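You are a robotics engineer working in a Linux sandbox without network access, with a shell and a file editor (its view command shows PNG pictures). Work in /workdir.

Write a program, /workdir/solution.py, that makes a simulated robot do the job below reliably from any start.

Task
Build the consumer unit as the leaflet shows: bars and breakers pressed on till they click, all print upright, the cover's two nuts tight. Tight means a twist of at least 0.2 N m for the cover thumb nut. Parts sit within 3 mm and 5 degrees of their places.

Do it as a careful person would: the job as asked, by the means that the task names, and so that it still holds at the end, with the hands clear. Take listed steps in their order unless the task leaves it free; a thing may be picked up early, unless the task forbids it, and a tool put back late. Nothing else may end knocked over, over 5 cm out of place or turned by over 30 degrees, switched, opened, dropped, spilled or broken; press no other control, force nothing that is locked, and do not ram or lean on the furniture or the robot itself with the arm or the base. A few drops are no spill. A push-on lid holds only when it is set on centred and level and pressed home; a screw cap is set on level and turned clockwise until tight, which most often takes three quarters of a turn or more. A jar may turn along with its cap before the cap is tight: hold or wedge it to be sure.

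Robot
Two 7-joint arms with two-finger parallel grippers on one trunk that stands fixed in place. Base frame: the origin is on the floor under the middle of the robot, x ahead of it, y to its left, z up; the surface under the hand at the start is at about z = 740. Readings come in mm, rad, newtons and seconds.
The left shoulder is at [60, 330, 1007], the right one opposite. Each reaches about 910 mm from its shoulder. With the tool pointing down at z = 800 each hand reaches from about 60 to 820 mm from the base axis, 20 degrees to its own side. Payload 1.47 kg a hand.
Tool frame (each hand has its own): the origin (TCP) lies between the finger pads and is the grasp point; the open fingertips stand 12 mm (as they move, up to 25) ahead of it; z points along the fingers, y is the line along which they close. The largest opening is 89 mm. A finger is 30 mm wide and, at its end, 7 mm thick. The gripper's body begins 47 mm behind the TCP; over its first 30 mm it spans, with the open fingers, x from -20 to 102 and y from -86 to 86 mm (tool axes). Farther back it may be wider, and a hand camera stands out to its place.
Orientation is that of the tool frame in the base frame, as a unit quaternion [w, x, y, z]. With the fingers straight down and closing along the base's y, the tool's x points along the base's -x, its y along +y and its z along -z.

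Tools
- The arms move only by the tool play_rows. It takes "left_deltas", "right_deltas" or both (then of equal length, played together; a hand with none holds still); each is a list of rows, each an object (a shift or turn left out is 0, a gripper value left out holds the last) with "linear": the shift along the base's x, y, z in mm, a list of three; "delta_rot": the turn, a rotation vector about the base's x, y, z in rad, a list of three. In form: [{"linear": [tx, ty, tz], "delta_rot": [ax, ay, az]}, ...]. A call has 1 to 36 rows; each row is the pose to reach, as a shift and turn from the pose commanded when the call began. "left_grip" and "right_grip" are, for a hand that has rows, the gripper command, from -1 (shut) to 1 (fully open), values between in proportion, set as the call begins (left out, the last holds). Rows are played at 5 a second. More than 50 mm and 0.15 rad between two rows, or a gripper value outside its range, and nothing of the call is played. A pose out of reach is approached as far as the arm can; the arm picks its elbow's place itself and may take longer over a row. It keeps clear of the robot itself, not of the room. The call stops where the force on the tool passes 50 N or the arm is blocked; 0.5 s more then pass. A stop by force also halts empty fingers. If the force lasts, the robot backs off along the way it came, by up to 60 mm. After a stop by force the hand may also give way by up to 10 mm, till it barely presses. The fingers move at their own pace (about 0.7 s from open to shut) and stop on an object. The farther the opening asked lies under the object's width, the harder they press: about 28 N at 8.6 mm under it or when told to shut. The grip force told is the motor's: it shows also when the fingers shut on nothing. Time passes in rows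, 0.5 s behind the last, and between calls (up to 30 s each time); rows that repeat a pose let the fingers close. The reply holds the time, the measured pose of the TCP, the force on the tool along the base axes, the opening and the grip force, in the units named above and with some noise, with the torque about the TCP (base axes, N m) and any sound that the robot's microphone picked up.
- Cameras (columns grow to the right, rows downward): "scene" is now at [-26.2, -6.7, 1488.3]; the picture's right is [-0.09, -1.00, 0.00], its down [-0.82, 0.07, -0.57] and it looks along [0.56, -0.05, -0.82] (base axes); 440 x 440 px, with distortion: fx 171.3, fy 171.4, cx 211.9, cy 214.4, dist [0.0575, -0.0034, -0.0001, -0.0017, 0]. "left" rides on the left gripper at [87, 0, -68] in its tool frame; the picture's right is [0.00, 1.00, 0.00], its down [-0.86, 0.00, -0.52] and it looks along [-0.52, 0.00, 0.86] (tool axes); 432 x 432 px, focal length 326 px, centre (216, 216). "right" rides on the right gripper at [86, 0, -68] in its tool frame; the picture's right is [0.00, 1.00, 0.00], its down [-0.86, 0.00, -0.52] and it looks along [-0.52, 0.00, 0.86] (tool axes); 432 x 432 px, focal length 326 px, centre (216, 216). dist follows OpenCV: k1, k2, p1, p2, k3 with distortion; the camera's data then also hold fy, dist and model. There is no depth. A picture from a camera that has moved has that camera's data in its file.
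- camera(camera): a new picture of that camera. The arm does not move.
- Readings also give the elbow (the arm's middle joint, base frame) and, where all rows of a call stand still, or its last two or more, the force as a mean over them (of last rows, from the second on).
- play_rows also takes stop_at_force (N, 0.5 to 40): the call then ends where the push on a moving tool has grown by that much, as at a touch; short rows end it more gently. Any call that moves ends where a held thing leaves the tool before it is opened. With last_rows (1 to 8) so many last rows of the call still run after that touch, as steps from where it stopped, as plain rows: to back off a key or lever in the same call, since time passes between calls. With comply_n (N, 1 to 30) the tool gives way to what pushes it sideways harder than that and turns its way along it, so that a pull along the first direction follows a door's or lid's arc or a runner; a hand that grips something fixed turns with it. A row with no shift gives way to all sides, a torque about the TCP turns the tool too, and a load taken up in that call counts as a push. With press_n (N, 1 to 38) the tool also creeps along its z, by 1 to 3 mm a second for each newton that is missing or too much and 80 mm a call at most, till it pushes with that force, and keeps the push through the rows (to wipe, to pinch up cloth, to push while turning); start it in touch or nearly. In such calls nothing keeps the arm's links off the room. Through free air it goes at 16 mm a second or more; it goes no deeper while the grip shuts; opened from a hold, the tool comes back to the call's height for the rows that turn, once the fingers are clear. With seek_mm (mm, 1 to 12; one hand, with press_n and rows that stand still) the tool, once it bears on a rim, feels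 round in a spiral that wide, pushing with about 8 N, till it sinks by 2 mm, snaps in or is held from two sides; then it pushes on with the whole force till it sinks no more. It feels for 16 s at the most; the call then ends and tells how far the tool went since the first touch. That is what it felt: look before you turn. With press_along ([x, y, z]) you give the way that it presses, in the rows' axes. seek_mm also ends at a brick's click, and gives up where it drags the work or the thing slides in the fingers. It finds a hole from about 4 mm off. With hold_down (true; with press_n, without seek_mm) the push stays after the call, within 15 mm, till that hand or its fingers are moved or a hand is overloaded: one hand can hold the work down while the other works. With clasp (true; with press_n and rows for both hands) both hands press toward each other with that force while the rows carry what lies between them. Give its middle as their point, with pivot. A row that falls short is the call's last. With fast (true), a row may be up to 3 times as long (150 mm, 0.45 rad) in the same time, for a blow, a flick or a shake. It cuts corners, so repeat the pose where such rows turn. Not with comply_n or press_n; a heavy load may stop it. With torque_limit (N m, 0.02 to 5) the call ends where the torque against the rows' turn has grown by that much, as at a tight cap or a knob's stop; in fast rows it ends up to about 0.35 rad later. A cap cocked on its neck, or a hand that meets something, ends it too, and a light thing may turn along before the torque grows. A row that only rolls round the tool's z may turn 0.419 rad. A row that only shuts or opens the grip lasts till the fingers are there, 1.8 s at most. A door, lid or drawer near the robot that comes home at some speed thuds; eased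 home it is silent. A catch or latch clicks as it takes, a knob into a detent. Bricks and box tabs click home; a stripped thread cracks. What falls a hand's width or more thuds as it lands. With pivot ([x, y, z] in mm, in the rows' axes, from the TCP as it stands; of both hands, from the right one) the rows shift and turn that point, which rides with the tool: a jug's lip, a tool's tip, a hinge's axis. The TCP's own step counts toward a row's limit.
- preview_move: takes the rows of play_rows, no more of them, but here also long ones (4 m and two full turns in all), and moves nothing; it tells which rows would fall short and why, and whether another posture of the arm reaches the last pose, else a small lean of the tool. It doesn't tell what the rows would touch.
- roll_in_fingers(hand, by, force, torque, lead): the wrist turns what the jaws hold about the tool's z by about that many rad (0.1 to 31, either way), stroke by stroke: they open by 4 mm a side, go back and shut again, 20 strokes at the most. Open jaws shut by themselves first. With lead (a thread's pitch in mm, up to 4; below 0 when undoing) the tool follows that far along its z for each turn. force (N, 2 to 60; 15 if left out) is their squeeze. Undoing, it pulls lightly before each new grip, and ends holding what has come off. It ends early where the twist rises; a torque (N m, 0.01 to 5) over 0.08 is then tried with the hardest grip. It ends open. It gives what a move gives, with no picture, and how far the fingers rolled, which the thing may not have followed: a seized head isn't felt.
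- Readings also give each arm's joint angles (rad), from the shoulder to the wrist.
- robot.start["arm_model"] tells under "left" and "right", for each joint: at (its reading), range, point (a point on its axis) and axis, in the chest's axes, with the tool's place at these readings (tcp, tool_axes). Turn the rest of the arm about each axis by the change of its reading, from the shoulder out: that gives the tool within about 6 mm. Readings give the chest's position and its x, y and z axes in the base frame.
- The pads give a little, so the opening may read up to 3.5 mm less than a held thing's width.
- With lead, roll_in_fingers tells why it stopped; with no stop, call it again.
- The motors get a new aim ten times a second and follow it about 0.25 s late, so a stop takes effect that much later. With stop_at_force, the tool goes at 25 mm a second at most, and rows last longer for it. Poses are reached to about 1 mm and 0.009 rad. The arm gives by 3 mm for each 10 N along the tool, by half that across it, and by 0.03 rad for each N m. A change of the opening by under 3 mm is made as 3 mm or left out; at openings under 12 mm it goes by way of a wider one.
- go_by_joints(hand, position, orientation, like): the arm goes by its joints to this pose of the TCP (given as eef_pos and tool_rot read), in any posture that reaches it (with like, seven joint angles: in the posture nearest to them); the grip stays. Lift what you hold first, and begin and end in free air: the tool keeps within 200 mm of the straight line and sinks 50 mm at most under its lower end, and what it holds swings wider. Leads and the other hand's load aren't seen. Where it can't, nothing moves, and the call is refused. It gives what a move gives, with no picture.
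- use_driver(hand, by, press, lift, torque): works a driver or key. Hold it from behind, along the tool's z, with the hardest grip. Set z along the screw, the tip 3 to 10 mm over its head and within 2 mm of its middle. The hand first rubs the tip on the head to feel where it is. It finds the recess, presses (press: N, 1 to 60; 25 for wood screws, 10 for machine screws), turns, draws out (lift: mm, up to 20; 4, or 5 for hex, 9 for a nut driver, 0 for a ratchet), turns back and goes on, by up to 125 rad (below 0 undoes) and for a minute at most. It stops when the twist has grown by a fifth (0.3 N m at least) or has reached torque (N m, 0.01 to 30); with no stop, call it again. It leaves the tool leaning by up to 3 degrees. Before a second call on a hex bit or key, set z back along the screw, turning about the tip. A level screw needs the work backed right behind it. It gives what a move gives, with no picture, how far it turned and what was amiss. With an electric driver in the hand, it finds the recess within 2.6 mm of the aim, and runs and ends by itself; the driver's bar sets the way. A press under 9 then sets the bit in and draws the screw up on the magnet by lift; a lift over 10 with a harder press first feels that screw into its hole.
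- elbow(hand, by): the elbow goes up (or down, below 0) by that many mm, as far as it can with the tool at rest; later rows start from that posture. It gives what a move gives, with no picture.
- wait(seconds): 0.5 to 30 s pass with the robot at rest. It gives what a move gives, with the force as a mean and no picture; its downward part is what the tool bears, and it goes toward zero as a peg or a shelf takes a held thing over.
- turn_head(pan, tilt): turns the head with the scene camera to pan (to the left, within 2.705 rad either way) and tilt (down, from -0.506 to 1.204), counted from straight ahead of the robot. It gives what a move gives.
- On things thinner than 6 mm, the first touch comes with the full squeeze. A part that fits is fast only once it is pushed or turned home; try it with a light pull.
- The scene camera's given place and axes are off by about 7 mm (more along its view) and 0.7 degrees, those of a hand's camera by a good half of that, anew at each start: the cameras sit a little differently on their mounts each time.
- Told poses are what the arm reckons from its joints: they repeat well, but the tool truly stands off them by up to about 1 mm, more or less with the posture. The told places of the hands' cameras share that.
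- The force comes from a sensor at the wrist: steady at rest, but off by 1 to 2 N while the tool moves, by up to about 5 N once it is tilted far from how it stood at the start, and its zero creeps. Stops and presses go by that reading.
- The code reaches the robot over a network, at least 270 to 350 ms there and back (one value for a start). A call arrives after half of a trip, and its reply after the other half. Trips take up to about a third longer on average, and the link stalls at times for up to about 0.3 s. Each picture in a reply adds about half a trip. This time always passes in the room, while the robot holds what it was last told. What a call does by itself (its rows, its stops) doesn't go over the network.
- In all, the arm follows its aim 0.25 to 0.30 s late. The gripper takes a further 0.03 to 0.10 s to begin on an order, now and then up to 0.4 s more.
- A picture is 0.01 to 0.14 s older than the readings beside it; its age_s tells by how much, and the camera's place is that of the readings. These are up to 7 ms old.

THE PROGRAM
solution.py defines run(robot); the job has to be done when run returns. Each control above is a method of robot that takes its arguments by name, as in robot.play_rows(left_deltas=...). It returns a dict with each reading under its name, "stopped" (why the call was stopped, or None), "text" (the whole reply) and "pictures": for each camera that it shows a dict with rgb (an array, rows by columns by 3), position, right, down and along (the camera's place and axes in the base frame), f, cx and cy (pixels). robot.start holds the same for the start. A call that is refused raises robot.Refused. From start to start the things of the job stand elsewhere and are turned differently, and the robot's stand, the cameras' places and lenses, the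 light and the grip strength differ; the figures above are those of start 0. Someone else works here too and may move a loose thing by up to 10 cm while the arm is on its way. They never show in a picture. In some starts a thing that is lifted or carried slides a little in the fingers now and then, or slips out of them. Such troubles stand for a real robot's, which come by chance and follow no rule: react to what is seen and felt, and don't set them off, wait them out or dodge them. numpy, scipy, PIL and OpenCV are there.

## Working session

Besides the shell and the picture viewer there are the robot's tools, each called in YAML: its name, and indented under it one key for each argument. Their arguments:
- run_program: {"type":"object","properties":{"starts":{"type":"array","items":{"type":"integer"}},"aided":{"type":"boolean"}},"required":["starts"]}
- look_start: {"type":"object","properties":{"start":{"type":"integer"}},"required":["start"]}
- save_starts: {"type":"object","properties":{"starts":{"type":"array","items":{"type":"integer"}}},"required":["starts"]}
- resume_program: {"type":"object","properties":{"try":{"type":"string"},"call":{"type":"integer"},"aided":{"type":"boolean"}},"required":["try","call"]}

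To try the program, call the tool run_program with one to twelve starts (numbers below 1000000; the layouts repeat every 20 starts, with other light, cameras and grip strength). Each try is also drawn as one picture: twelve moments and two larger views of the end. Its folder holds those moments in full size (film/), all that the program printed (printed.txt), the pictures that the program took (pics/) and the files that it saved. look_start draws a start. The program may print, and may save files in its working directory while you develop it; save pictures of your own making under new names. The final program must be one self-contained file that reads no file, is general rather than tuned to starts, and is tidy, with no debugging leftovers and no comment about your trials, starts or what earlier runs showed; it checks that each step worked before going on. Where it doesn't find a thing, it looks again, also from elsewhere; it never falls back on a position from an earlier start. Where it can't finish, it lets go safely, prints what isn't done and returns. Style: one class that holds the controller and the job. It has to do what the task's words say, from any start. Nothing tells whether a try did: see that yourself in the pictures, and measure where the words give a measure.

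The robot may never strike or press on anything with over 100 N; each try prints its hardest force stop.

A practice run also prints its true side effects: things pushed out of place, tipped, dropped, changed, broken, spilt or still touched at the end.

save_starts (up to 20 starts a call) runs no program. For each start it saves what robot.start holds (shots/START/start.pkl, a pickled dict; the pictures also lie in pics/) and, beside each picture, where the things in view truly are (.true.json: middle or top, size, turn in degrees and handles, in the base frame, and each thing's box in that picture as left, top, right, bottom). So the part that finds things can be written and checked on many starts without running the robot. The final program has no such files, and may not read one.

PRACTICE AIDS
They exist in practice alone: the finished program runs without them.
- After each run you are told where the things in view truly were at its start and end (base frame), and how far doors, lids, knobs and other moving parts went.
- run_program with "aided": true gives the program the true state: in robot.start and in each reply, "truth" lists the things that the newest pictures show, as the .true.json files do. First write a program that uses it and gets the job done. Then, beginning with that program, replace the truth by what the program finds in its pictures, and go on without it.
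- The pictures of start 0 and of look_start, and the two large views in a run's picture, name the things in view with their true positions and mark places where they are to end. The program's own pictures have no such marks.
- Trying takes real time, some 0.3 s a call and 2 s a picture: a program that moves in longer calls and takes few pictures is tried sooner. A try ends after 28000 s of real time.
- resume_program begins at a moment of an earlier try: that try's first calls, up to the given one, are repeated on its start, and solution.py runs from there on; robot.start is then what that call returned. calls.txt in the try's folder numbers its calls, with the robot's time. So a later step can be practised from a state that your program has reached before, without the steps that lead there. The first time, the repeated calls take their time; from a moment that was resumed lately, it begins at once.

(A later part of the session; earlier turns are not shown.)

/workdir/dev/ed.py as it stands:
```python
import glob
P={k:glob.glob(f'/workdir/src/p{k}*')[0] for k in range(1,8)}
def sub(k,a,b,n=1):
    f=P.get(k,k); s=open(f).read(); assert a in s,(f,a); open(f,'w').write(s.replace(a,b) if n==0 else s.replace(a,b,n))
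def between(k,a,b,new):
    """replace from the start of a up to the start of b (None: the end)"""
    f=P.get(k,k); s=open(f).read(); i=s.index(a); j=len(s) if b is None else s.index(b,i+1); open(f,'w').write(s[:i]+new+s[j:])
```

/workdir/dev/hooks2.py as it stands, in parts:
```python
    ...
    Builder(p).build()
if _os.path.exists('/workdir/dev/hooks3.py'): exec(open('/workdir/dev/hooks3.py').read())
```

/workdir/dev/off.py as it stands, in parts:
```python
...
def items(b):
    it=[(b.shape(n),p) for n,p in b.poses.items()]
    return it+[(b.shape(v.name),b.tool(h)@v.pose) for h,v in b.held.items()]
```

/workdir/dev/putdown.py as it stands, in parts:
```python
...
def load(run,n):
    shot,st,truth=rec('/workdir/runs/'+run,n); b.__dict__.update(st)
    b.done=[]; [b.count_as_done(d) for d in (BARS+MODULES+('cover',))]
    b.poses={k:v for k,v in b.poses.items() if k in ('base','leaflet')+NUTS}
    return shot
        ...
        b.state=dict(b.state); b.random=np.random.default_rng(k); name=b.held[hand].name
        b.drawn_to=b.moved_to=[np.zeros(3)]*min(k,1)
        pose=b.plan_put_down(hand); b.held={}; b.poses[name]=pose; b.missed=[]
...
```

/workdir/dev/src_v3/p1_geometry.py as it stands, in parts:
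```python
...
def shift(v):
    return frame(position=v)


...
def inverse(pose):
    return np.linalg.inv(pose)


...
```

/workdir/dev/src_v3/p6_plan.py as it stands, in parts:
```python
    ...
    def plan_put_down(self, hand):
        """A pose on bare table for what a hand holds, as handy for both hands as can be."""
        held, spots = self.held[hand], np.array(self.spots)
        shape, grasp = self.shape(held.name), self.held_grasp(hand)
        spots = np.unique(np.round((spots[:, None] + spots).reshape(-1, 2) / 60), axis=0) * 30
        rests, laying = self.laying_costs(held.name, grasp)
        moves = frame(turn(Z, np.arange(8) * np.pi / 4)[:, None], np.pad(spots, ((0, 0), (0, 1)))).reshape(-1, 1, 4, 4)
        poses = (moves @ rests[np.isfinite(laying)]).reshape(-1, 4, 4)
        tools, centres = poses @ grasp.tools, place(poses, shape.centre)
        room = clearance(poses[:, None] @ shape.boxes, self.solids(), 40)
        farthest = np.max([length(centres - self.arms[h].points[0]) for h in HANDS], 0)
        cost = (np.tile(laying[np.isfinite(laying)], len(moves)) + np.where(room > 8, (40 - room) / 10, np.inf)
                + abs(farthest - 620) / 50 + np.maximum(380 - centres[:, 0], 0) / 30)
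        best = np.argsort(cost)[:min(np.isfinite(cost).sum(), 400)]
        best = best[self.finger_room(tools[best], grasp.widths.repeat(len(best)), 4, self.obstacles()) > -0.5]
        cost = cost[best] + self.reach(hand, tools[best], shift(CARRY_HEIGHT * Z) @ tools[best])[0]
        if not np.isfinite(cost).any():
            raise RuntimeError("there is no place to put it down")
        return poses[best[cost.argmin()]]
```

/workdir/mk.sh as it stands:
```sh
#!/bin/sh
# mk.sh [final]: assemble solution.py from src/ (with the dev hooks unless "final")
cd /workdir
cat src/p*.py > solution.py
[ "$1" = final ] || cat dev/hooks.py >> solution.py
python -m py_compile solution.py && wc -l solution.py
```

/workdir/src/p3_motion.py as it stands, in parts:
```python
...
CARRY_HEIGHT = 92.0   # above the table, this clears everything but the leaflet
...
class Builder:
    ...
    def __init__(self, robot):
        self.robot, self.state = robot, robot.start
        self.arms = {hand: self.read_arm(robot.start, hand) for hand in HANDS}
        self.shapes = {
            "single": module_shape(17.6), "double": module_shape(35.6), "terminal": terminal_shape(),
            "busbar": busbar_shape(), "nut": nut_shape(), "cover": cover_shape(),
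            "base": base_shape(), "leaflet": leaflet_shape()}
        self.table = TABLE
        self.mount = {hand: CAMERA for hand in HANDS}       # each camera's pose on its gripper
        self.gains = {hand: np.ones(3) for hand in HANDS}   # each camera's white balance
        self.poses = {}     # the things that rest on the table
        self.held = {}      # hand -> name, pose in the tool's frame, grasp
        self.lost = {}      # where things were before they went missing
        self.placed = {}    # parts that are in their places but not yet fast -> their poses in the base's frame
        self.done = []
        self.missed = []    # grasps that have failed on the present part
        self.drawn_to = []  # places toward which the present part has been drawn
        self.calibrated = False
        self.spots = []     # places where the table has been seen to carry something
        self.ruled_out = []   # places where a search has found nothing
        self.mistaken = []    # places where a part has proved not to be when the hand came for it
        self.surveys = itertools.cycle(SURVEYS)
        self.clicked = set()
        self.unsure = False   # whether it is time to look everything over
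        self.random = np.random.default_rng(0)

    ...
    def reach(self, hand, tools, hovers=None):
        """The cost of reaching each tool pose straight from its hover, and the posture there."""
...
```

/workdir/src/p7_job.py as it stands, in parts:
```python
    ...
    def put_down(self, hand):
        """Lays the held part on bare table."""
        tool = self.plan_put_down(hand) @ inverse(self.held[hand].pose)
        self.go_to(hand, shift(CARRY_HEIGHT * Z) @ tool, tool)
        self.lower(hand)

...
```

```bash
cd /workdir && python - <<'E'
import sys; sys.path.insert(0,'/workdir/dev')
from ed import *
sub(3,'''        self.drawn_to = []  # places toward which the present part has been drawn
''','''        self.moved_to = []  # places toward which the present part has been drawn, or where it has been laid
''')
sub(6,'self.drawn_to','self.moved_to',0); sub(7,'self.drawn_to','self.moved_to',0)
sub(6,'''        """A pose on bare table for what a hand holds, as handy for both hands as can be."""
''','''        """A pose on bare table for what a hand holds, as handy for both hands as can be.

        A part that has been moved before is laid with another heading, so as not to go round in circles.
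        """
''')
sub(6,'''        cost = cost[best] + self.reach(hand, tools[best], shift(CARRY_HEIGHT * Z) @ tools[best])[0]
''','''        change = 3 * len(self.moved_to) * self.random.random(8).repeat(len(poses) // 8)
        cost = (cost + change)[best] + self.reach(hand, tools[best], shift(CARRY_HEIGHT * Z) @ tools[best])[0]
''')
sub(7,'''        tool = self.plan_put_down(hand) @ inverse(self.held[hand].pose)
''','''        pose = self.plan_put_down(hand)
        self.moved_to.append(pose[:3, 3])
        tool = pose @ inverse(self.held[hand].pose)
''')
E
sed -i 's/ns\[:3\]/ns[1:3]/; s/\*min(k,1)/*k/' dev/putdown.py; timeout 560 python dev/putdown.py 6
```

```text
048_start200 131 OK (429,120,up 0) OK (380,120,up 0) OK (396,126,up 0) OK (390,159,up 0) no (383,113,up 0) OK (396,126,up 0)
048_start200 158 OK (420,99,up 0) OK (420,99,up 0) OK (426,83,up 0) OK (429,90,up 0) OK (413,126,up 0) OK (426,83,up 0)
048_start209 366 OK (450,80,up 0) OK (450,80,up 0) OK (456,83,up 0) OK (459,90,up 0) OK (456,83,up 0) OK (459,90,up 0)
048_start209 410 OK (390,129,up 0) OK (390,110,up 0) OK (383,126,up 0) OK (380,120,up 0) OK (396,113,up 0) OK (383,126,up 0)
048_start227 1022 OK (489,60,up 0) OK (489,60,up 0) OK (486,66,up 0) OK (420,110,up 0) OK (486,66,up 0) OK (510,39,up 0)
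048_start204 131 no (390,-189,up 0) OK (390,-170,up 0) no (396,-186,up 0) OK (399,-180,up 0) OK (383,-173,up 0) no (396,-186,up 0)
048_start204 156 no (399,180,up 0) no (360,159,up 0) no (426,-186,up 0) no (399,180,up 0) OK (413,216,up 0) no (426,-186,up 0)
```

```bash
cd /workdir && ./mk.sh final && cp solution.py dev/final_v4.py && diff dev/final_v3.py solution.py; awk 'length>120{print FILENAME": "FNR": "length}' solution.py; grep -nE "open\(|pickle|import os|truth" solution.py; md5sum solution.py
```

```text
2096 solution.py
448c448
< RIM, STUD_X, STUD_TOP = 54.0, 101.0, 73.0
---
> RIM, COVER_TOP, STUD_X, STUD_TOP = 54.0, 57.0, 101.0, 73.0
485a486
> SUNK = shift((COVER_TOP - THREAD_TOP) * Z)   # from where a nut is set on its stud to where it meets the cover
525c526
<         self.drawn_to = []  # places toward which the present part has been drawn
---
>         self.moved_to = []  # places toward which the present part has been drawn, or where it has been laid
1375a1377,1378
>         if name in NUTS:
>             guesses += [guesses[0] @ SUNK, guesses[0] @ SUNK @ UPSIDE_DOWN]
1380c1383,1386
<         """Whether pictures show a part upright in its place, and all the way down if it is to be fast there."""
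---
>         """Whether pictures show a part upright in its place, and all the way down if it is to be fast there.
> 
>         A nut passes either way up, since only turning it tells for sure.
>         """
1384c1390
<         return (score > GOOD_FIT and length(off[:2]) < 4.5 and off[2] < height and pose[2, 2] > np.cos(tilt)
---
>         return (score > GOOD_FIT and length(off[:2]) < 4.5 and off[2] < height and abs(pose[2, 2]) > np.cos(tilt)
1625c1631
<             tried = sum(length(centre + way - goal) < 12 for goal in self.drawn_to)
---
>             tried = sum(length(centre + way - goal) < 12 for goal in self.moved_to)
1637c1643,1646
<         """A pose on bare table for what a hand holds, as handy for both hands as can be."""
---
>         """A pose on bare table for what a hand holds, as handy for both hands as can be.
> 
>         A part that has been moved before is laid with another heading, so as not to go round in circles.
>         """
1651c1660,1661
<         cost = cost[best] + self.reach(hand, tools[best], shift(CARRY_HEIGHT * Z) @ tools[best])[0]
---
>         change = 3 * len(self.moved_to) * self.random.random(8).repeat(len(poses) // 8)
>         cost = (cost + change)[best] + self.reach(hand, tools[best], shift(CARRY_HEIGHT * Z) @ tools[best])[0]
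1723c1733
<         self.drawn_to.append(place(self.poses[name], self.shape(name).centre) + way)
---
>         self.moved_to.append(place(self.poses[name], self.shape(name).centre) + way)
1756c1766,1768
<         tool = self.plan_put_down(hand) @ inverse(self.held[hand].pose)
---
>         pose = self.plan_put_down(hand)
>         self.moved_to.append(pose[:3, 3])
>         tool = pose @ inverse(self.held[hand].pose)
1924c1936
<         self.missed, self.drawn_to, self.unsure = [], [], name == MODULES[-1]
---
>         self.missed, self.moved_to, self.unsure = [], [], name == MODULES[-1]
1934c1946,1960
<         """Turns a nut down its stud in short strokes, with the fingers set off to clear the modules."""
---
>         """Turns a nut down tight. One that is down and keeps spinning has slid over the thread upside down."""
>         for _ in range(2):
>             twist, down = self.turn_down(name)
>             if down and twist > TIGHT:
>                 return print(f"The {name} is tight at {twist:.2f} N m.")
>             if not down or twist > TIGHT / 3:
>                 raise RuntimeError("it does not turn down tight")
>         self.poses[name] = self.poses["base"] @ self.placed.pop(name) @ SUNK @ UPSIDE_DOWN
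>         raise RuntimeError("it is upside down")
> 
>     def turn_down(self, name):
>         """Turns a nut down its stud in short strokes, with the fingers set off to clear the modules.
> 
>         Gives the twist that it holds, and whether it is down on the cover.
>         """
1978a2005
>         slipped = self.width(hand) < NUT_WIDTH / 2
1980a2008,2009
>         if slipped:
>             raise RuntimeError("the fingers have slipped off it")
1983,1985c2012
<         if held <= TIGHT or top > self.table + RIM + 3 + NUT_HEIGHT + 1.5:
<             raise RuntimeError("it does not turn down tight")
<         print(f"The {name} is tight at {held:.2f} N m.")
---
>         return held, top < self.table + COVER_TOP + NUT_HEIGHT + 1.5
2041a2069
>                 print(f"Setback with the {name}: {trouble}.")
91ea02fae72563ed00fd21c10ac65edb  solution.py
```

run_program:
  starts: [227,234,235,236,237,238,239,240,241,242,243,244]

```text
start 227: the program ran to its end; ended at 2035 s after 1014 calls; force stops 0; side effects: none; picture: runs/049_start227/film.png
truly, at the start (base frame, mm): consumer unit base middle [497.0, -136.0, 776.0], turned 13.0 degrees; consumer unit cover middle [389.0, -435.0, 750.0], turned -90.0 degrees; neutral terminal bar middle [254.0, -230.0, 747.0], turned 83.0 degrees; earth terminal bar middle [272.0, -58.0, 747.0], turned -89.0 degrees; insulated busbar middle [315.0, -202.0, 753.0], turned -105.0 degrees; main switch module middle [361.0, 359.0, 758.0], turned 27.0 degrees; earth leakage module middle [540.0, 256.0, 758.0], turned -90.0 degrees; hob breaker module middle [237.0, 44.0, 749.0], turned -144.0 degrees; oven breaker module middle [556.0, 81.0, 749.0], turned -161.0 degrees; socket breaker module middle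 [308.0, 136.0, 749.0], turned -65.0 degrees; fridge breaker module middle [427.0, 158.0, 749.0], turned -74.0 degrees; light breaker module middle [301.0, 246.0, 749.0], turned 5.0 degrees; cover thumb nut middle [626.0, -332.0, 748.0], turned 160.0 degrees; cover thumb nut middle [578.0, -400.0, 748.0], turned -178.0 degrees; leaflet middle [786.0, -62.0, 873.0], turned -92.0 degrees
truly, at the end (base frame, mm): consumer unit base middle [498.0, -136.0, 776.0], turned 14.0 degrees; consumer unit cover middle [498.0, -136.0, 804.0], turned 14.0 degrees; main switch module middle [562.0, -129.0, 783.0], turned 14.0 degrees; earth leakage module middle [527.0, -137.0, 782.0], turned 13.0 degrees; hob breaker module middle [500.0, -144.0, 782.0], turned 14.0 degrees; oven breaker module middle [482.0, -149.0, 782.0], turned 14.0 degrees; socket breaker module middle [465.0, -153.0, 783.0], turned 14.0 degrees; fridge breaker module middle [447.0, -157.0, 783.0], turned 14.0 degrees; light breaker module middle [430.0, -161.0, 782.0], turned 14.0 degrees; cover thumb nut middle [596.0, -113.0, 805.0], turned 161.0 degrees; cover thumb nut middle [400.0, -160.0, 805.0], turned -161.0 degrees
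Setback with the hob breaker: it is the other way round.
The first nut is tight at 0.41 N m.
The second nut is tight at 0.32 N m.

start 234: the program ran to its end; ended at 1903 s after 968 calls; force stops 0; side effects: none; picture: runs/049_start234/film.png
truly, at the start (base frame, mm): consumer unit base middle [552.0, -120.0, 776.0], turned -92.0 degrees; consumer unit cover middle [490.0, -417.0, 750.0], turned -134.0 degrees; neutral terminal bar middle [355.0, -206.0, 747.0], turned -16.0 degrees; earth terminal bar middle [390.0, 11.0, 747.0], turned -176.0 degrees; insulated busbar middle [418.0, -100.0, 753.0], turned -90.0 degrees; main switch module middle [644.0, 58.0, 758.0], turned 83.0 degrees; earth leakage module middle [365.0, 249.0, 758.0], turned 7.0 degrees; hob breaker module middle [419.0, 123.0, 749.0], turned 121.0 degrees; oven breaker module middle [658.0, 176.0, 749.0], turned -26.0 degrees; socket breaker module middle [540.0, 148.0, 749.0], turned -134.0 degrees; fridge breaker module middle [344.0, -76.0, 749.0], turned 134.0 degrees; light breaker module middle [526.0, 363.0, 749.0], turned 118.0 degrees; cover thumb nut middle [772.0, -380.0, 748.0], turned -14.0 degrees; cover thumb nut middle [707.0, -44.0, 748.0], turned -137.0 degrees
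truly, at the end (base frame, mm): consumer unit base middle [553.0, -121.0, 776.0], turned -92.0 degrees; consumer unit cover middle [552.0, -120.0, 804.0], turned -92.0 degrees; main switch module middle [542.0, -184.0, 783.0], turned -92.0 degrees; earth leakage module middle [544.0, -148.0, 782.0], turned -92.0 degrees; hob breaker module middle [545.0, -120.0, 782.0], turned -92.0 degrees; oven breaker module middle [546.0, -102.0, 783.0], turned -92.0 degrees; socket breaker module middle [546.0, -84.0, 782.0], turned -92.0 degrees; fridge breaker module middle [547.0, -66.0, 782.0], turned -92.0 degrees; light breaker module middle [547.0, -48.0, 783.0], turned -92.0 degrees; cover thumb nut middle [549.0, -221.0, 805.0], turned -19.0 degrees; cover thumb nut middle [556.0, -20.0, 805.0], turned 173.0 degrees
The first nut is tight at 0.34 N m.
The second nut is tight at 0.31 N m.

start 235: the program ran to its end; ended at 1983 s after 1038 calls; force stops 2, the hardest at 63 N; side effects: none; picture: runs/049_start235/film.png
truly, at the start (base frame, mm): consumer unit base middle [515.0, -7.0, 776.0], turned -89.0 degrees; consumer unit cover middle [468.0, -290.0, 750.0], turned -86.0 degrees; neutral terminal bar middle [321.0, -127.0, 747.0], turned -76.0 degrees; earth terminal bar middle [540.0, 143.0, 747.0], turned 180.0 degrees; insulated busbar middle [372.0, 224.0, 746.0], turned 86.0 degrees; main switch module middle [344.0, 475.0, 758.0], turned -92.0 degrees; earth leakage module middle [567.0, 493.0, 758.0], turned -168.0 degrees; hob breaker module middle [543.0, 229.0, 749.0], turned -1.0 degrees; oven breaker module middle [288.0, 254.0, 749.0], turned -161.0 degrees; socket breaker module middle [595.0, 341.0, 749.0],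 turned -130.0 degrees; fridge breaker module middle [443.0, 226.0, 749.0], turned -170.0 degrees; light breaker module middle [286.0, 376.0, 749.0], turned -132.0 degrees; cover thumb nut middle [652.0, 50.0, 748.0], turned -102.0 degrees; cover thumb nut middle [691.0, -185.0, 748.0], turned 172.0 degrees
truly, at the end (base frame, mm): consumer unit base middle [516.0, -6.0, 776.0], turned -89.0 degrees; consumer unit cover middle [516.0, -5.0, 804.0], turned -89.0 degrees; main switch module middle [509.0, -68.0, 782.0], turned -89.0 degrees; earth leakage module middle [508.0, -33.0, 783.0], turned -89.0 degrees; hob breaker module middle [508.0, -6.0, 783.0], turned -89.0 degrees; oven breaker module middle [508.0, 12.0, 783.0], turned -89.0 degrees; socket breaker module middle [507.0, 30.0, 783.0], turned -89.0 degrees; fridge breaker module middle [507.0, 48.0, 782.0], turned -89.0 degrees; light breaker module middle [506.0, 66.0, 783.0], turned -89.0 degrees; cover thumb nut middle [514.0, 95.0, 805.0], turned 163.0 degrees; cover thumb nut middle [517.0, -107.0, 805.0], turned -150.0 degrees
Setback with the first nut: it does not stand in its place.
Setback with the first nut: it does not come up with the hand.
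The first nut is tight at 0.36 N m.
The second nut is tight at 0.41 N m.

start 236: the program ran to its end; ended at 1947 s after 997 calls; force stops 0; side effects: none; picture: runs/049_start236/film.png
truly, at the start (base frame, mm): consumer unit base middle [465.0, -200.0, 776.0], turned -90.0 degrees; consumer unit cover middle [470.0, -591.0, 750.0], turned 124.0 degrees; neutral terminal bar middle [285.0, -371.0, 747.0], turned -134.0 degrees; earth terminal bar middle [302.0, -111.0, 747.0], turned 60.0 degrees; insulated busbar middle [551.0, -21.0, 746.0], turned 180.0 degrees; main switch module middle [623.0, 152.0, 758.0], turned -37.0 degrees; earth leakage module middle [321.0, -222.0, 758.0], turned 85.0 degrees; hob breaker module middle [477.0, 236.0, 749.0], turned 143.0 degrees; oven breaker module middle [228.0, 69.0, 749.0], turned 146.0 degrees; socket breaker module middle [255.0, 229.0, 749.0], turned 5.0 degrees; fridge breaker module middle [392.0, 280.0, 775.0], turned 1.0 degrees; light breaker module middle [375.0, 52.0, 749.0], turned 82.0 degrees; cover thumb nut middle [627.0, -220.0, 748.0], turned 159.0 degrees; cover thumb nut middle [557.0, -400.0, 748.0], turned -54.0 degrees; leaflet middle [789.0, -207.0, 873.0], turned -95.0 degrees
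truly, at the end (base frame, mm): consumer unit base middle [465.0, -200.0, 776.0], turned -90.0 degrees; consumer unit cover middle [464.0, -200.0, 804.0], turned -91.0 degrees; main switch module middle [456.0, -263.0, 782.0], turned -90.0 degrees; earth leakage module middle [456.0, -227.0, 782.0], turned -90.0 degrees; hob breaker module middle [457.0, -200.0, 783.0], turned -90.0 degrees; oven breaker module middle [457.0, -182.0, 782.0], turned -90.0 degrees; socket breaker module middle [457.0, -164.0, 782.0], turned -90.0 degrees; fridge breaker module middle [457.0, -146.0, 782.0], turned -90.0 degrees; light breaker module middle [457.0, -128.0, 783.0], turned -90.0 degrees; cover thumb nut middle [464.0, -301.0, 805.0], turned 115.0 degrees; cover thumb nut middle [465.0, -99.0, 805.0], turned -53.0 degrees
Setback with the cover: it does not stand in its place.
The first nut is tight at 0.40 N m.
The second nut is tight at 0.34 N m.

start 237: the program ran to its end; ended at 2217 s after 1110 calls; force stops 0; side effects: none; picture: runs/049_start237/film.png
truly, at the start (base frame, mm): consumer unit base middle [515.0, -100.0, 776.0], turned -90.0 degrees; consumer unit cover middle [469.0, -420.0, 750.0], turned 94.0 degrees; neutral terminal bar middle [327.0, 100.0, 747.0], turned -92.0 degrees; earth terminal bar middle [368.0, -223.0, 747.0], turned -70.0 degrees; insulated busbar middle [343.0, -38.0, 746.0], turned -102.0 degrees; main switch module middle [401.0, 145.0, 758.0], turned -89.0 degrees; earth leakage module middle [618.0, 169.0, 758.0], turned -138.0 degrees; hob breaker module middle [268.0, 100.0, 749.0], turned 160.0 degrees; oven breaker module middle [291.0, 205.0, 749.0], turned 113.0 degrees; socket breaker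 module middle [318.0, 291.0, 749.0], turned -56.0 degrees; fridge breaker module middle [480.0, 267.0, 775.0], turned 52.0 degrees; light breaker module middle [339.0, 396.0, 749.0], turned -80.0 degrees; cover thumb nut middle [681.0, -157.0, 748.0], turned -99.0 degrees; cover thumb nut middle [663.0, 6.0, 748.0], turned -10.0 degrees; leaflet middle [838.0, -147.0, 873.0], turned -84.0 degrees
truly, at the end (base frame, mm): consumer unit base middle [514.0, -102.0, 776.0], turned -89.0 degrees; consumer unit cover middle [514.0, -102.0, 804.0], turned -89.0 degrees; main switch module middle [507.0, -166.0, 782.0], turned -89.0 degrees; earth leakage module middle [506.0, -130.0, 783.0], turned -90.0 degrees; hob breaker module middle [507.0, -102.0, 782.0], turned -89.0 degrees; oven breaker module middle [506.0, -84.0, 783.0], turned -89.0 degrees; socket breaker module middle [506.0, -66.0, 782.0], turned -89.0 degrees; fridge breaker module middle [506.0, -48.0, 783.0], turned -89.0 degrees; light breaker module middle [506.0, -30.0, 783.0], turned -89.0 degrees; cover thumb nut middle [515.0, -203.0, 805.0], turned 109.0 degrees; cover thumb nut middle [513.0, -1.0, 805.0], turned -64.0 degrees
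Setback with the hob breaker: the hob breaker is no longer where it was.
Setback with the oven breaker: it slipped out of the fingers.
Setback with the first nut: it slipped out of the fingers.
Setback with the first nut: the first nut is no longer where it was.
The first nut is tight at 0.33 N m.
The second nut is tight at 0.38 N m.

start 238: the program ran to its end; ended at 1956 s after 1017 calls; force stops 1, the hardest at 52 N; side effects: none; picture: runs/049_start238/film.png
truly, at the start (base frame, mm): consumer unit base middle [511.0, -26.0, 776.0], turned -91.0 degrees; consumer unit cover middle [406.0, -348.0, 750.0], turned -174.0 degrees; neutral terminal bar middle [362.0, -117.0, 747.0], turned 76.0 degrees; earth terminal bar middle [306.0, 91.0, 747.0], turned 80.0 degrees; insulated busbar middle [350.0, 148.0, 746.0], turned 90.0 degrees; main switch module middle [595.0, 442.0, 758.0], turned 68.0 degrees; earth leakage module middle [669.0, 6.0, 758.0], turned -171.0 degrees; hob breaker module middle [448.0, 381.0, 749.0], turned -149.0 degrees; oven breaker module middle [641.0, 193.0, 749.0], turned -22.0 degrees; socket breaker module middle [329.0, 430.0, 749.0], turned -80.0 degrees; fridge breaker module middle [428.0, 156.0, 749.0], turned 10.0 degrees; light breaker module middle [523.0, 268.0, 749.0], turned -87.0 degrees; cover thumb nut middle [685.0, -243.0, 748.0], turned 65.0 degrees; cover thumb nut middle [656.0, -142.0, 748.0], turned 87.0 degrees; leaflet middle [831.0, -95.0, 873.0], turned -89.0 degrees
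truly, at the end (base frame, mm): consumer unit base middle [511.0, -26.0, 776.0], turned -91.0 degrees; consumer unit cover middle [510.0, -26.0, 804.0], turned -91.0 degrees; main switch module middle [501.0, -90.0, 783.0], turned -92.0 degrees; earth leakage module middle [502.0, -54.0, 782.0], turned -92.0 degrees; hob breaker module middle [503.0, -26.0, 782.0], turned -91.0 degrees; oven breaker module middle [503.0, -8.0, 783.0], turned -91.0 degrees; socket breaker module middle [504.0, 10.0, 783.0], turned -91.0 degrees; fridge breaker module middle [504.0, 28.0, 782.0], turned -91.0 degrees; light breaker module middle [505.0, 46.0, 783.0], turned -91.0 degrees; cover thumb nut middle [508.0, -127.0, 805.0], turned -1.0 degrees; cover thumb nut middle [513.0, 74.0, 805.0], turned 128.0 degrees
Setback with the cover: it does not stand in its place.
The first nut is tight at 0.39 N m.
The second nut is tight at 0.35 N m.

start 239: the program ran to its end; ended at 2046 s after 1006 calls; force stops 0; side effects: none; picture: runs/049_start239/film.png
truly, at the start (base frame, mm): consumer unit base middle [534.0, -16.0, 776.0], turned -164.0 degrees; consumer unit cover middle [455.0, -332.0, 750.0], turned -78.0 degrees; neutral terminal bar middle [326.0, -129.0, 747.0], turned 97.0 degrees; earth terminal bar middle [303.0, 45.0, 747.0], turned 7.0 degrees; insulated busbar middle [368.0, -4.0, 753.0], turned -89.0 degrees; main switch module middle [302.0, 143.0, 758.0], turned 170.0 degrees; earth leakage module middle [548.0, 217.0, 758.0], turned 1.0 degrees; hob breaker module middle [634.0, 338.0, 749.0], turned 169.0 degrees; oven breaker module middle [415.0, 277.0, 749.0], turned -60.0 degrees; socket breaker module middle [432.0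, 389.0, 749.0], turned -58.0 degrees; fridge breaker module middle [415.0, 210.0, 749.0], turned 143.0 degrees; light breaker module middle [295.0, 401.0, 749.0], turned 137.0 degrees; cover thumb nut middle [291.0, -326.0, 748.0], turned -38.0 degrees; cover thumb nut middle [611.0, -210.0, 748.0], turned 116.0 degrees
truly, at the end (base frame, mm): consumer unit base middle [535.0, -17.0, 776.0], turned -164.0 degrees; consumer unit cover middle [535.0, -17.0, 804.0], turned -164.0 degrees; main switch module middle [472.0, -26.0, 782.0], turned -164.0 degrees; earth leakage module middle [506.0, -16.0, 782.0], turned -164.0 degrees; hob breaker module middle [532.0, -9.0, 782.0], turned -164.0 degrees; oven breaker module middle [550.0, -4.0, 783.0], turned -164.0 degrees; socket breaker module middle [567.0, 1.0, 782.0], turned -164.0 degrees; fridge breaker module middle [584.0, 6.0, 782.0], turned -164.0 degrees; light breaker module middle [602.0, 11.0, 782.0], turned -164.0 degrees; cover thumb nut middle [438.0, -44.0, 805.0], turned 90.0 degrees; cover thumb nut middle [632.0, 11.0, 805.0], turned 117.0 degrees
Setback with the hob breaker: the fingers did not get hold of it.
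The first nut is tight at 0.34 N m.
The second nut is tight at 0.33 N m.

start 240: the program ran to its end; ended at 2273 s after 1127 calls; force stops 0; side effects: none; picture: runs/049_start240/film.png
truly, at the start (base frame, mm): consumer unit base middle [515.0, -100.0, 776.0], turned -90.0 degrees; consumer unit cover middle [402.0, -367.0, 750.0], turned 16.0 degrees; neutral terminal bar middle [290.0, -139.0, 747.0], turned 89.0 degrees; earth terminal bar middle [351.0, -159.0, 747.0], turned -29.0 degrees; insulated busbar middle [459.0, 127.0, 746.0], turned -97.0 degrees; main switch module middle [308.0, 359.0, 758.0], turned 178.0 degrees; earth leakage module middle [385.0, 202.0, 758.0], turned -179.0 degrees; hob breaker module middle [563.0, 136.0, 749.0], turned -36.0 degrees; oven breaker module middle [478.0, 360.0, 749.0], turned -93.0 degrees; socket breaker module middle [338.0, 81.0, 749.0], turned -148.0 degrees; fridge breaker module middle [299.0, 181.0, 749.0], turned -18.0 degrees; light breaker module middle [689.0, 16.0, 749.0], turned 88.0 degrees; cover thumb nut middle [709.0, -295.0, 748.0], turned -144.0 degrees; cover thumb nut middle [620.0, -461.0, 748.0], turned -85.0 degrees
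truly, at the end (base frame, mm): consumer unit base middle [515.0, -103.0, 776.0], turned -90.0 degrees; consumer unit cover middle [515.0, -103.0, 804.0], turned -90.0 degrees; main switch module middle [507.0, -165.0, 783.0], turned -90.0 degrees; earth leakage module middle [507.0, -129.0, 782.0], turned -90.0 degrees; hob breaker module middle [508.0, -103.0, 782.0], turned -90.0 degrees; oven breaker module middle [508.0, -85.0, 783.0], turned -90.0 degrees; socket breaker module middle [508.0, -67.0, 783.0], turned -90.0 degrees; fridge breaker module middle [508.0, -49.0, 783.0], turned -90.0 degrees; light breaker module middle [507.0, -31.0, 783.0], turned -90.0 degrees; cover thumb nut middle [516.0, -2.0, 805.0], turned -142.0 degrees; cover thumb nut middle [515.0, -204.0, 805.0], turned -52.0 degrees
Setback with the neutral bar: the hand does not get to its place.
Setback with the neutral bar: the fingers did not get hold of it.
Setback with the neutral bar: the fingers did not get hold of it.
The first nut is tight at 0.40 N m.
The second nut is tight at 0.33 N m.

start 241: the program ran to its end; ended at 1937 s after 993 calls; force stops 2, the hardest at 50 N; side effects: none; picture: runs/049_start241/film.png
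truly, at the start (base frame, mm): consumer unit base middle [541.0, -105.0, 776.0], turned 12.0 degrees; consumer unit cover middle [388.0, -369.0, 750.0], turned -90.0 degrees; neutral terminal bar middle [352.0, 131.0, 747.0], turned 100.0 degrees; earth terminal bar middle [302.0, -9.0, 753.0], turned -87.0 degrees; insulated busbar middle [365.0, -88.0, 753.0], turned -95.0 degrees; main switch module middle [539.0, 202.0, 758.0], turned -134.0 degrees; earth leakage module middle [620.0, 82.0, 758.0], turned 86.0 degrees; hob breaker module middle [371.0, 389.0, 749.0], turned -39.0 degrees; oven breaker module middle [315.0, 239.0, 749.0], turned 25.0 degrees; socket breaker module middle [384.0, 271.0, 749.0], turned -65.0 degrees; fridge breaker module middle [561.0, 353.0, 749.0], turned 22.0 degrees; light breaker module middle [475.0, 154.0, 749.0], turned -88.0 degrees; cover thumb nut middle [621.0, -482.0, 748.0], turned -55.0 degrees; cover thumb nut middle [613.0, -315.0, 748.0], turned 42.0 degrees; leaflet middle [799.0, -187.0, 873.0], turned -90.0 degrees
truly, at the end (base frame, mm): consumer unit base middle [541.0, -104.0, 776.0], turned 11.0 degrees; consumer unit cover middle [542.0, -105.0, 804.0], turned 11.0 degrees; main switch module middle [605.0, -100.0, 782.0], turned 11.0 degrees; earth leakage module middle [570.0, -107.0, 782.0], turned 11.0 degrees; hob breaker module middle [543.0, -112.0, 782.0], turned 11.0 degrees; oven breaker module middle [525.0, -116.0, 782.0], turned 11.0 degrees; socket breaker module middle [508.0, -119.0, 783.0], turned 11.0 degrees; fridge breaker module middle [490.0, -123.0, 783.0], turned 11.0 degrees; light breaker module middle [472.0, -126.0, 783.0], turned 11.0 degrees; cover thumb nut middle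 [640.0, -85.0, 805.0], turned -178.0 degrees; cover thumb nut middle [442.0, -124.0, 805.0], turned 81.0 degrees
Setback with the fridge breaker: it does not stand in its place.
Setback with the fridge breaker: it does not come up with the hand.
The first nut is tight at 0.34 N m.
The second nut is tight at 0.30 N m.

start 242: the program ran to its end; ended at 2019 s after 1015 calls; force stops 0; side effects: none; picture: runs/049_start242/film.png
truly, at the start (base frame, mm): consumer unit base middle [441.0, -100.0, 776.0], turned -91.0 degrees; consumer unit cover middle [364.0, -413.0, 750.0], turned -101.0 degrees; neutral terminal bar middle [288.0, -61.0, 747.0], turned 87.0 degrees; earth terminal bar middle [247.0, 51.0, 747.0], turned 129.0 degrees; insulated busbar middle [233.0, -123.0, 746.0], turned 95.0 degrees; main switch module middle [378.0, 103.0, 758.0], turned 102.0 degrees; earth leakage module middle [421.0, 350.0, 758.0], turned -159.0 degrees; hob breaker module middle [233.0, 230.0, 749.0], turned -135.0 degrees; oven breaker module middle [434.0, 228.0, 749.0], turned 128.0 degrees; socket breaker module middle [496.0, 106.0, 749.0], turned -29.0 degrees; fridge breaker module middle [560.0, 220.0, 749.0], turned -10.0 degrees; light breaker module middle [350.0, 231.0, 749.0], turned 63.0 degrees; cover thumb nut middle [541.0, -303.0, 748.0], turned 125.0 degrees; cover thumb nut middle [665.0, -326.0, 748.0], turned 133.0 degrees
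truly, at the end (base frame, mm): consumer unit base middle [442.0, -101.0, 776.0], turned -91.0 degrees; consumer unit cover middle [443.0, -102.0, 804.0], turned -91.0 degrees; main switch module middle [433.0, -165.0, 782.0], turned -91.0 degrees; earth leakage module middle [434.0, -128.0, 782.0], turned -91.0 degrees; hob breaker module middle [434.0, -101.0, 782.0], turned -91.0 degrees; oven breaker module middle [435.0, -83.0, 782.0], turned -91.0 degrees; socket breaker module middle [435.0, -65.0, 783.0], turned -91.0 degrees; fridge breaker module middle [435.0, -47.0, 783.0], turned -91.0 degrees; light breaker module middle [436.0, -29.0, 783.0], turned -91.0 degrees; cover thumb nut middle [444.0, 0.0, 805.0], turned -157.0 degrees; cover thumb nut middle [441.0, -202.0, 805.0], turned 119.0 degrees
The first nut is tight at 0.32 N m.
The second nut is tight at 0.45 N m.

start 243: the program ran to its end; ended at 2017 s after 1037 calls; force stops 2, the hardest at 76 N; side effects: none; picture: runs/049_start243/film.png
truly, at the start (base frame, mm): consumer unit base middle [515.0, -100.0, 776.0], turned -90.0 degrees; consumer unit cover middle [432.0, -394.0, 750.0], turned -177.0 degrees; neutral terminal bar middle [317.0, -172.0, 747.0], turned 60.0 degrees; earth terminal bar middle [306.0, 31.0, 747.0], turned 100.0 degrees; insulated busbar middle [383.0, -77.0, 746.0], turned 92.0 degrees; main switch module middle [521.0, 89.0, 758.0], turned -55.0 degrees; earth leakage module middle [418.0, 236.0, 758.0], turned -91.0 degrees; hob breaker module middle [449.0, 381.0, 749.0], turned 149.0 degrees; oven breaker module middle [627.0, 126.0, 749.0], turned 135.0 degrees; socket breaker module middle [391.0, 155.0, 749.0], turned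 -106.0 degrees; fridge breaker module middle [539.0, 252.0, 749.0], turned -15.0 degrees; light breaker module middle [343.0, 376.0, 749.0], turned -141.0 degrees; cover thumb nut middle [616.0, -406.0, 748.0], turned -32.0 degrees; cover thumb nut middle [666.0, -112.0, 748.0], turned 50.0 degrees
truly, at the end (base frame, mm): consumer unit base middle [515.0, -101.0, 776.0], turned -90.0 degrees; consumer unit cover middle [514.0, -100.0, 804.0], turned -90.0 degrees; main switch module middle [507.0, -164.0, 782.0], turned -90.0 degrees; earth leakage module middle [507.0, -128.0, 783.0], turned -90.0 degrees; hob breaker module middle [507.0, -101.0, 783.0], turned -90.0 degrees; oven breaker module middle [507.0, -83.0, 782.0], turned -90.0 degrees; socket breaker module middle [507.0, -65.0, 782.0], turned -90.0 degrees; fridge breaker module middle [507.0, -47.0, 782.0], turned -90.0 degrees; light breaker module middle [507.0, -29.0, 783.0], turned -90.0 degrees; cover thumb nut middle [515.0, -202.0, 805.0], turned 11.0 degrees; cover thumb nut middle [514.0, 0.0, 805.0], turned 9.0 degrees
Setback with the earth leakage module: the fingers did not get hold of it.
The first nut is tight at 0.33 N m.
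The second nut is tight at 0.39 N m.

start 244: the program ran to its end; ended at 2005 s after 1004 calls; force stops 0; side effects: none; picture: runs/049_start244/film.png
truly, at the start (base frame, mm): consumer unit base middle [452.0, -6.0, 776.0], turned -87.0 degrees; consumer unit cover middle [366.0, -365.0, 750.0], turned 27.0 degrees; neutral terminal bar middle [483.0, -178.0, 747.0], turned 161.0 degrees; earth terminal bar middle [250.0, 93.0, 747.0], turned -53.0 degrees; insulated busbar middle [323.0, 45.0, 753.0], turned -89.0 degrees; main switch module middle [272.0, 221.0, 758.0], turned 128.0 degrees; earth leakage module middle [613.0, -62.0, 758.0], turned 155.0 degrees; hob breaker module middle [433.0, 405.0, 749.0], turned -59.0 degrees; oven breaker module middle [614.0, 317.0, 749.0], turned 31.0 degrees; socket breaker module middle [387.0, 228.0, 749.0], turned 162.0 degrees; fridge breaker module middle [317.0, 501.0, 749.0], turned 177.0 degrees; light breaker module middle [317.0, 376.0, 749.0], turned 96.0 degrees; cover thumb nut middle [312.0, -181.0, 748.0], turned 93.0 degrees; cover thumb nut middle [597.0, -273.0, 748.0], turned 162.0 degrees; leaflet middle [782.0, -37.0, 873.0], turned -91.0 degrees
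truly, at the end (base frame, mm): consumer unit base middle [453.0, -7.0, 776.0], turned -87.0 degrees; consumer unit cover middle [452.0, -7.0, 804.0], turned -87.0 degrees; main switch module middle [448.0, -71.0, 782.0], turned -87.0 degrees; earth leakage module middle [446.0, -36.0, 783.0], turned -87.0 degrees; hob breaker module middle [445.0, -8.0, 782.0], turned -87.0 degrees; oven breaker module middle [444.0, 10.0, 782.0], turned -87.0 degrees; socket breaker module middle [444.0, 28.0, 782.0], turned -87.0 degrees; fridge breaker module middle [442.0, 46.0, 783.0], turned -87.0 degrees; light breaker module middle [442.0, 64.0, 783.0], turned -87.0 degrees; cover thumb nut middle [448.0, 94.0, 805.0], turned -97.0 degrees; cover thumb nut middle [458.0, -108.0, 805.0], turned -121.0 degrees
The first nut is tight at 0.39 N m.
The second nut is tight at 0.39 N m.
```

```bash
cd /workdir; cat dev/ends.py | head -20; python dev/ends.py 049
```

```text
import sys,glob,cv2,numpy as np
ims=[]
for d in sorted(glob.glob('/workdir/runs/%s_*'%sys.argv[1])):
    f=sorted(glob.glob(d+'/film/*.png')); a,b=cv2.imread(f[0]),cv2.imread(f[-1]); h=a.shape[0]
    p=[cv2.resize(x[50:260,140:520],(400,230),interpolation=cv2.INTER_CUBIC) for x in (a,b)]
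    cv2.putText(p[0],d.split('start')[1],(4,18),0,.6,(0,0,255),2); ims.append(np.hstack(p))
ims+=[ims[0]*0]*(len(ims)%2)
cv2.imwrite('/tmp/m.png',np.vstack([np.hstack(ims[i:i+2]) for i in range(0,len(ims),2)]))
```

View /tmp/m.png

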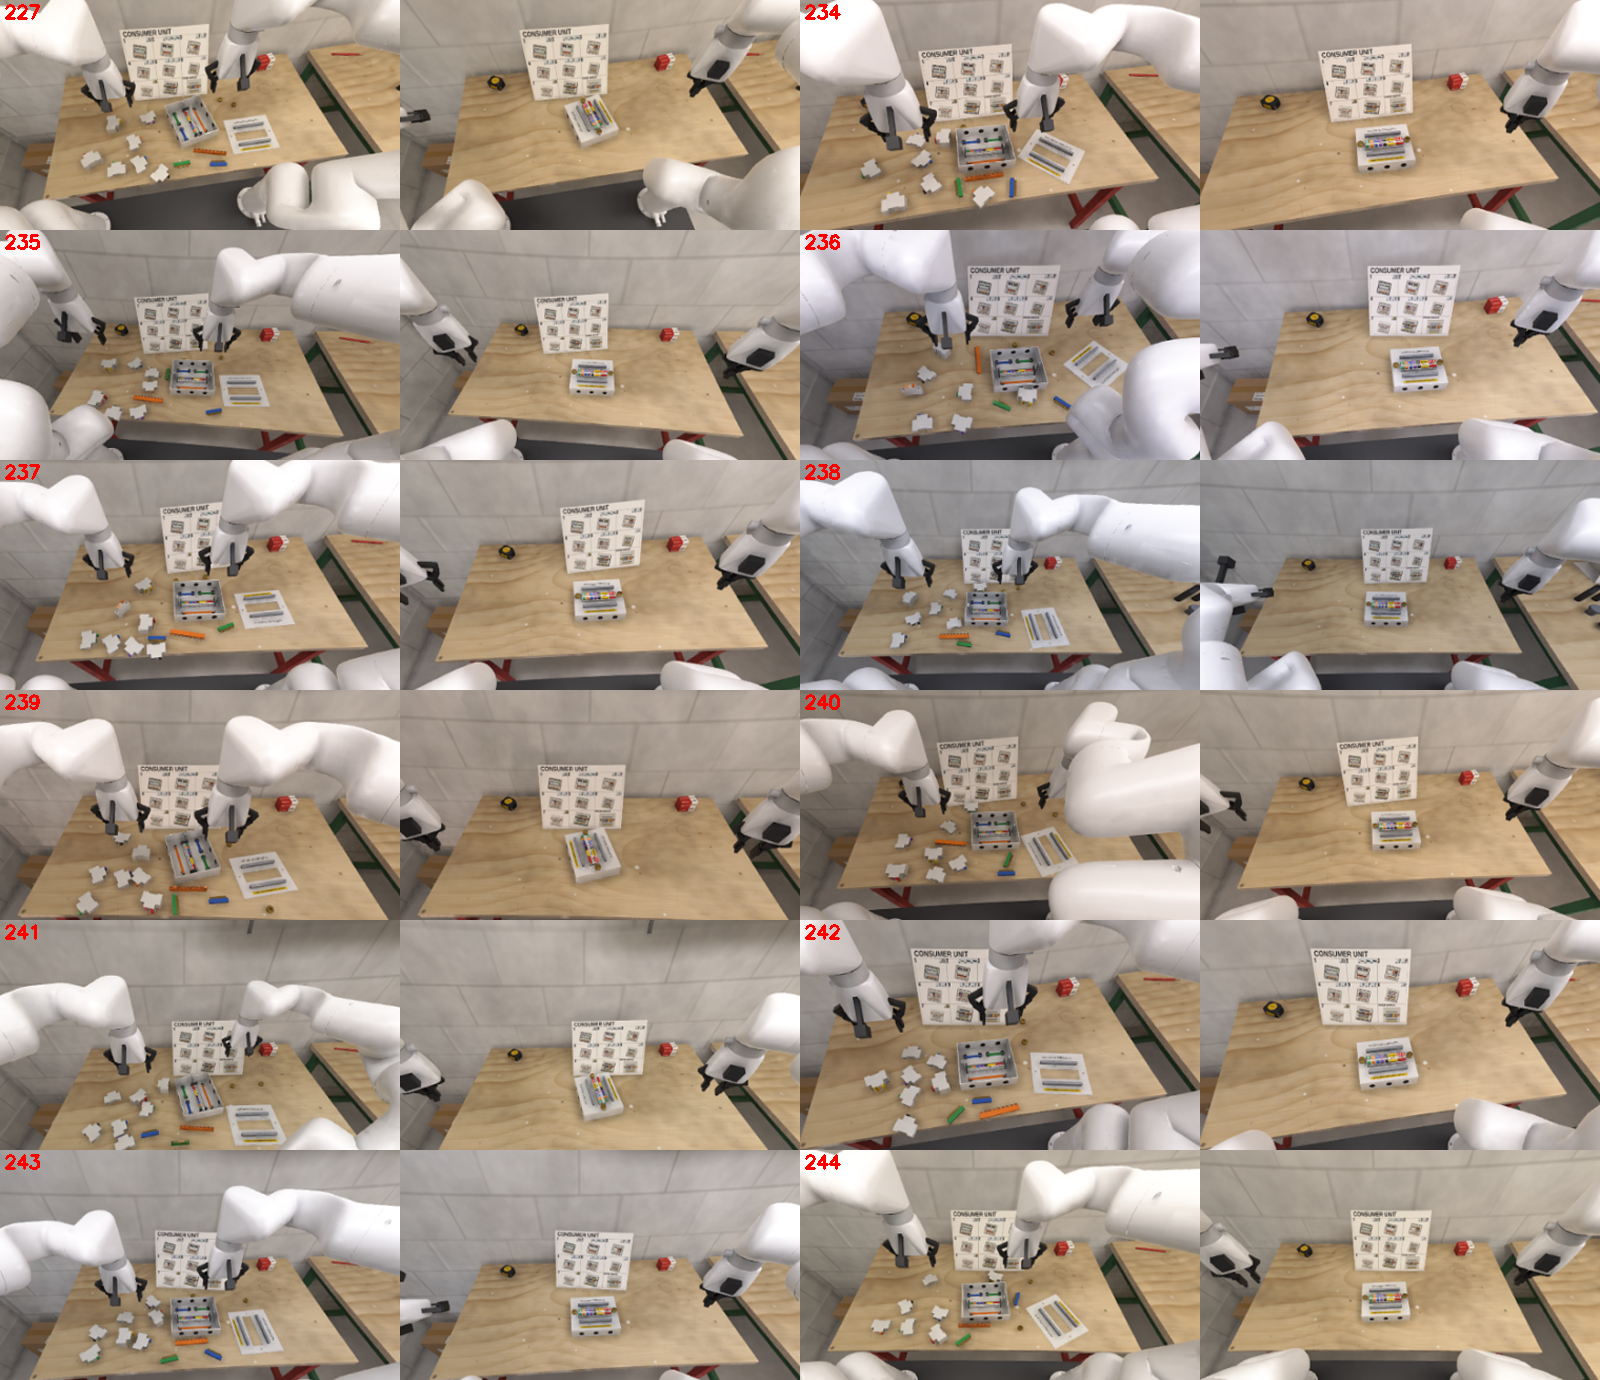

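```bash
cd /workdir && cat > /tmp/b.py <<'E'
import glob,json,os,cv2,numpy as np
B={227:(498,-136),234:(553,-121),235:(516,-6),236:(465,-200),237:(514,-102),238:(511,-26),239:(535,-17),240:(515,-103),241:(541,-104),242:(442,-101),243:(515,-101),244:(453,-7)}
ims=[]
for s,(x,y) in B.items():
    c=[]
    for f in glob.glob(f'runs/049_start{s}/pics/*_[lr]*.json'):
        j=json.load(open(f)); d=np.array([x,y,780])-j['position']; r=np.linalg.norm(d)
        if abs(r-230)<14 and d@np.array(j['along'])/r>0.997: c.append((int(os.path.basename(f).split('_')[0]),f,j['along'][2]))
    c=[k for k in sorted(c) if k[0]>600]
    run=[k for k in c if sum(abs(k[0]-o[0])<14 for o in c)>=2] or c
    f=min(run[-3:],key=lambda k:k[2])[1]
    im=cv2.imread(f[:-4]+'png'); cv2.putText(im,f'{s} {os.path.basename(f)[:-5]}',(4,18),0,.6,(0,0,255),2); ims.append(im)
cv2.imwrite('/tmp/m.png',np.vstack([np.hstack(ims[i:i+4]) for i in range(0,12,4)]))
E
python /tmp/b.py
```

```text
(no output)
```

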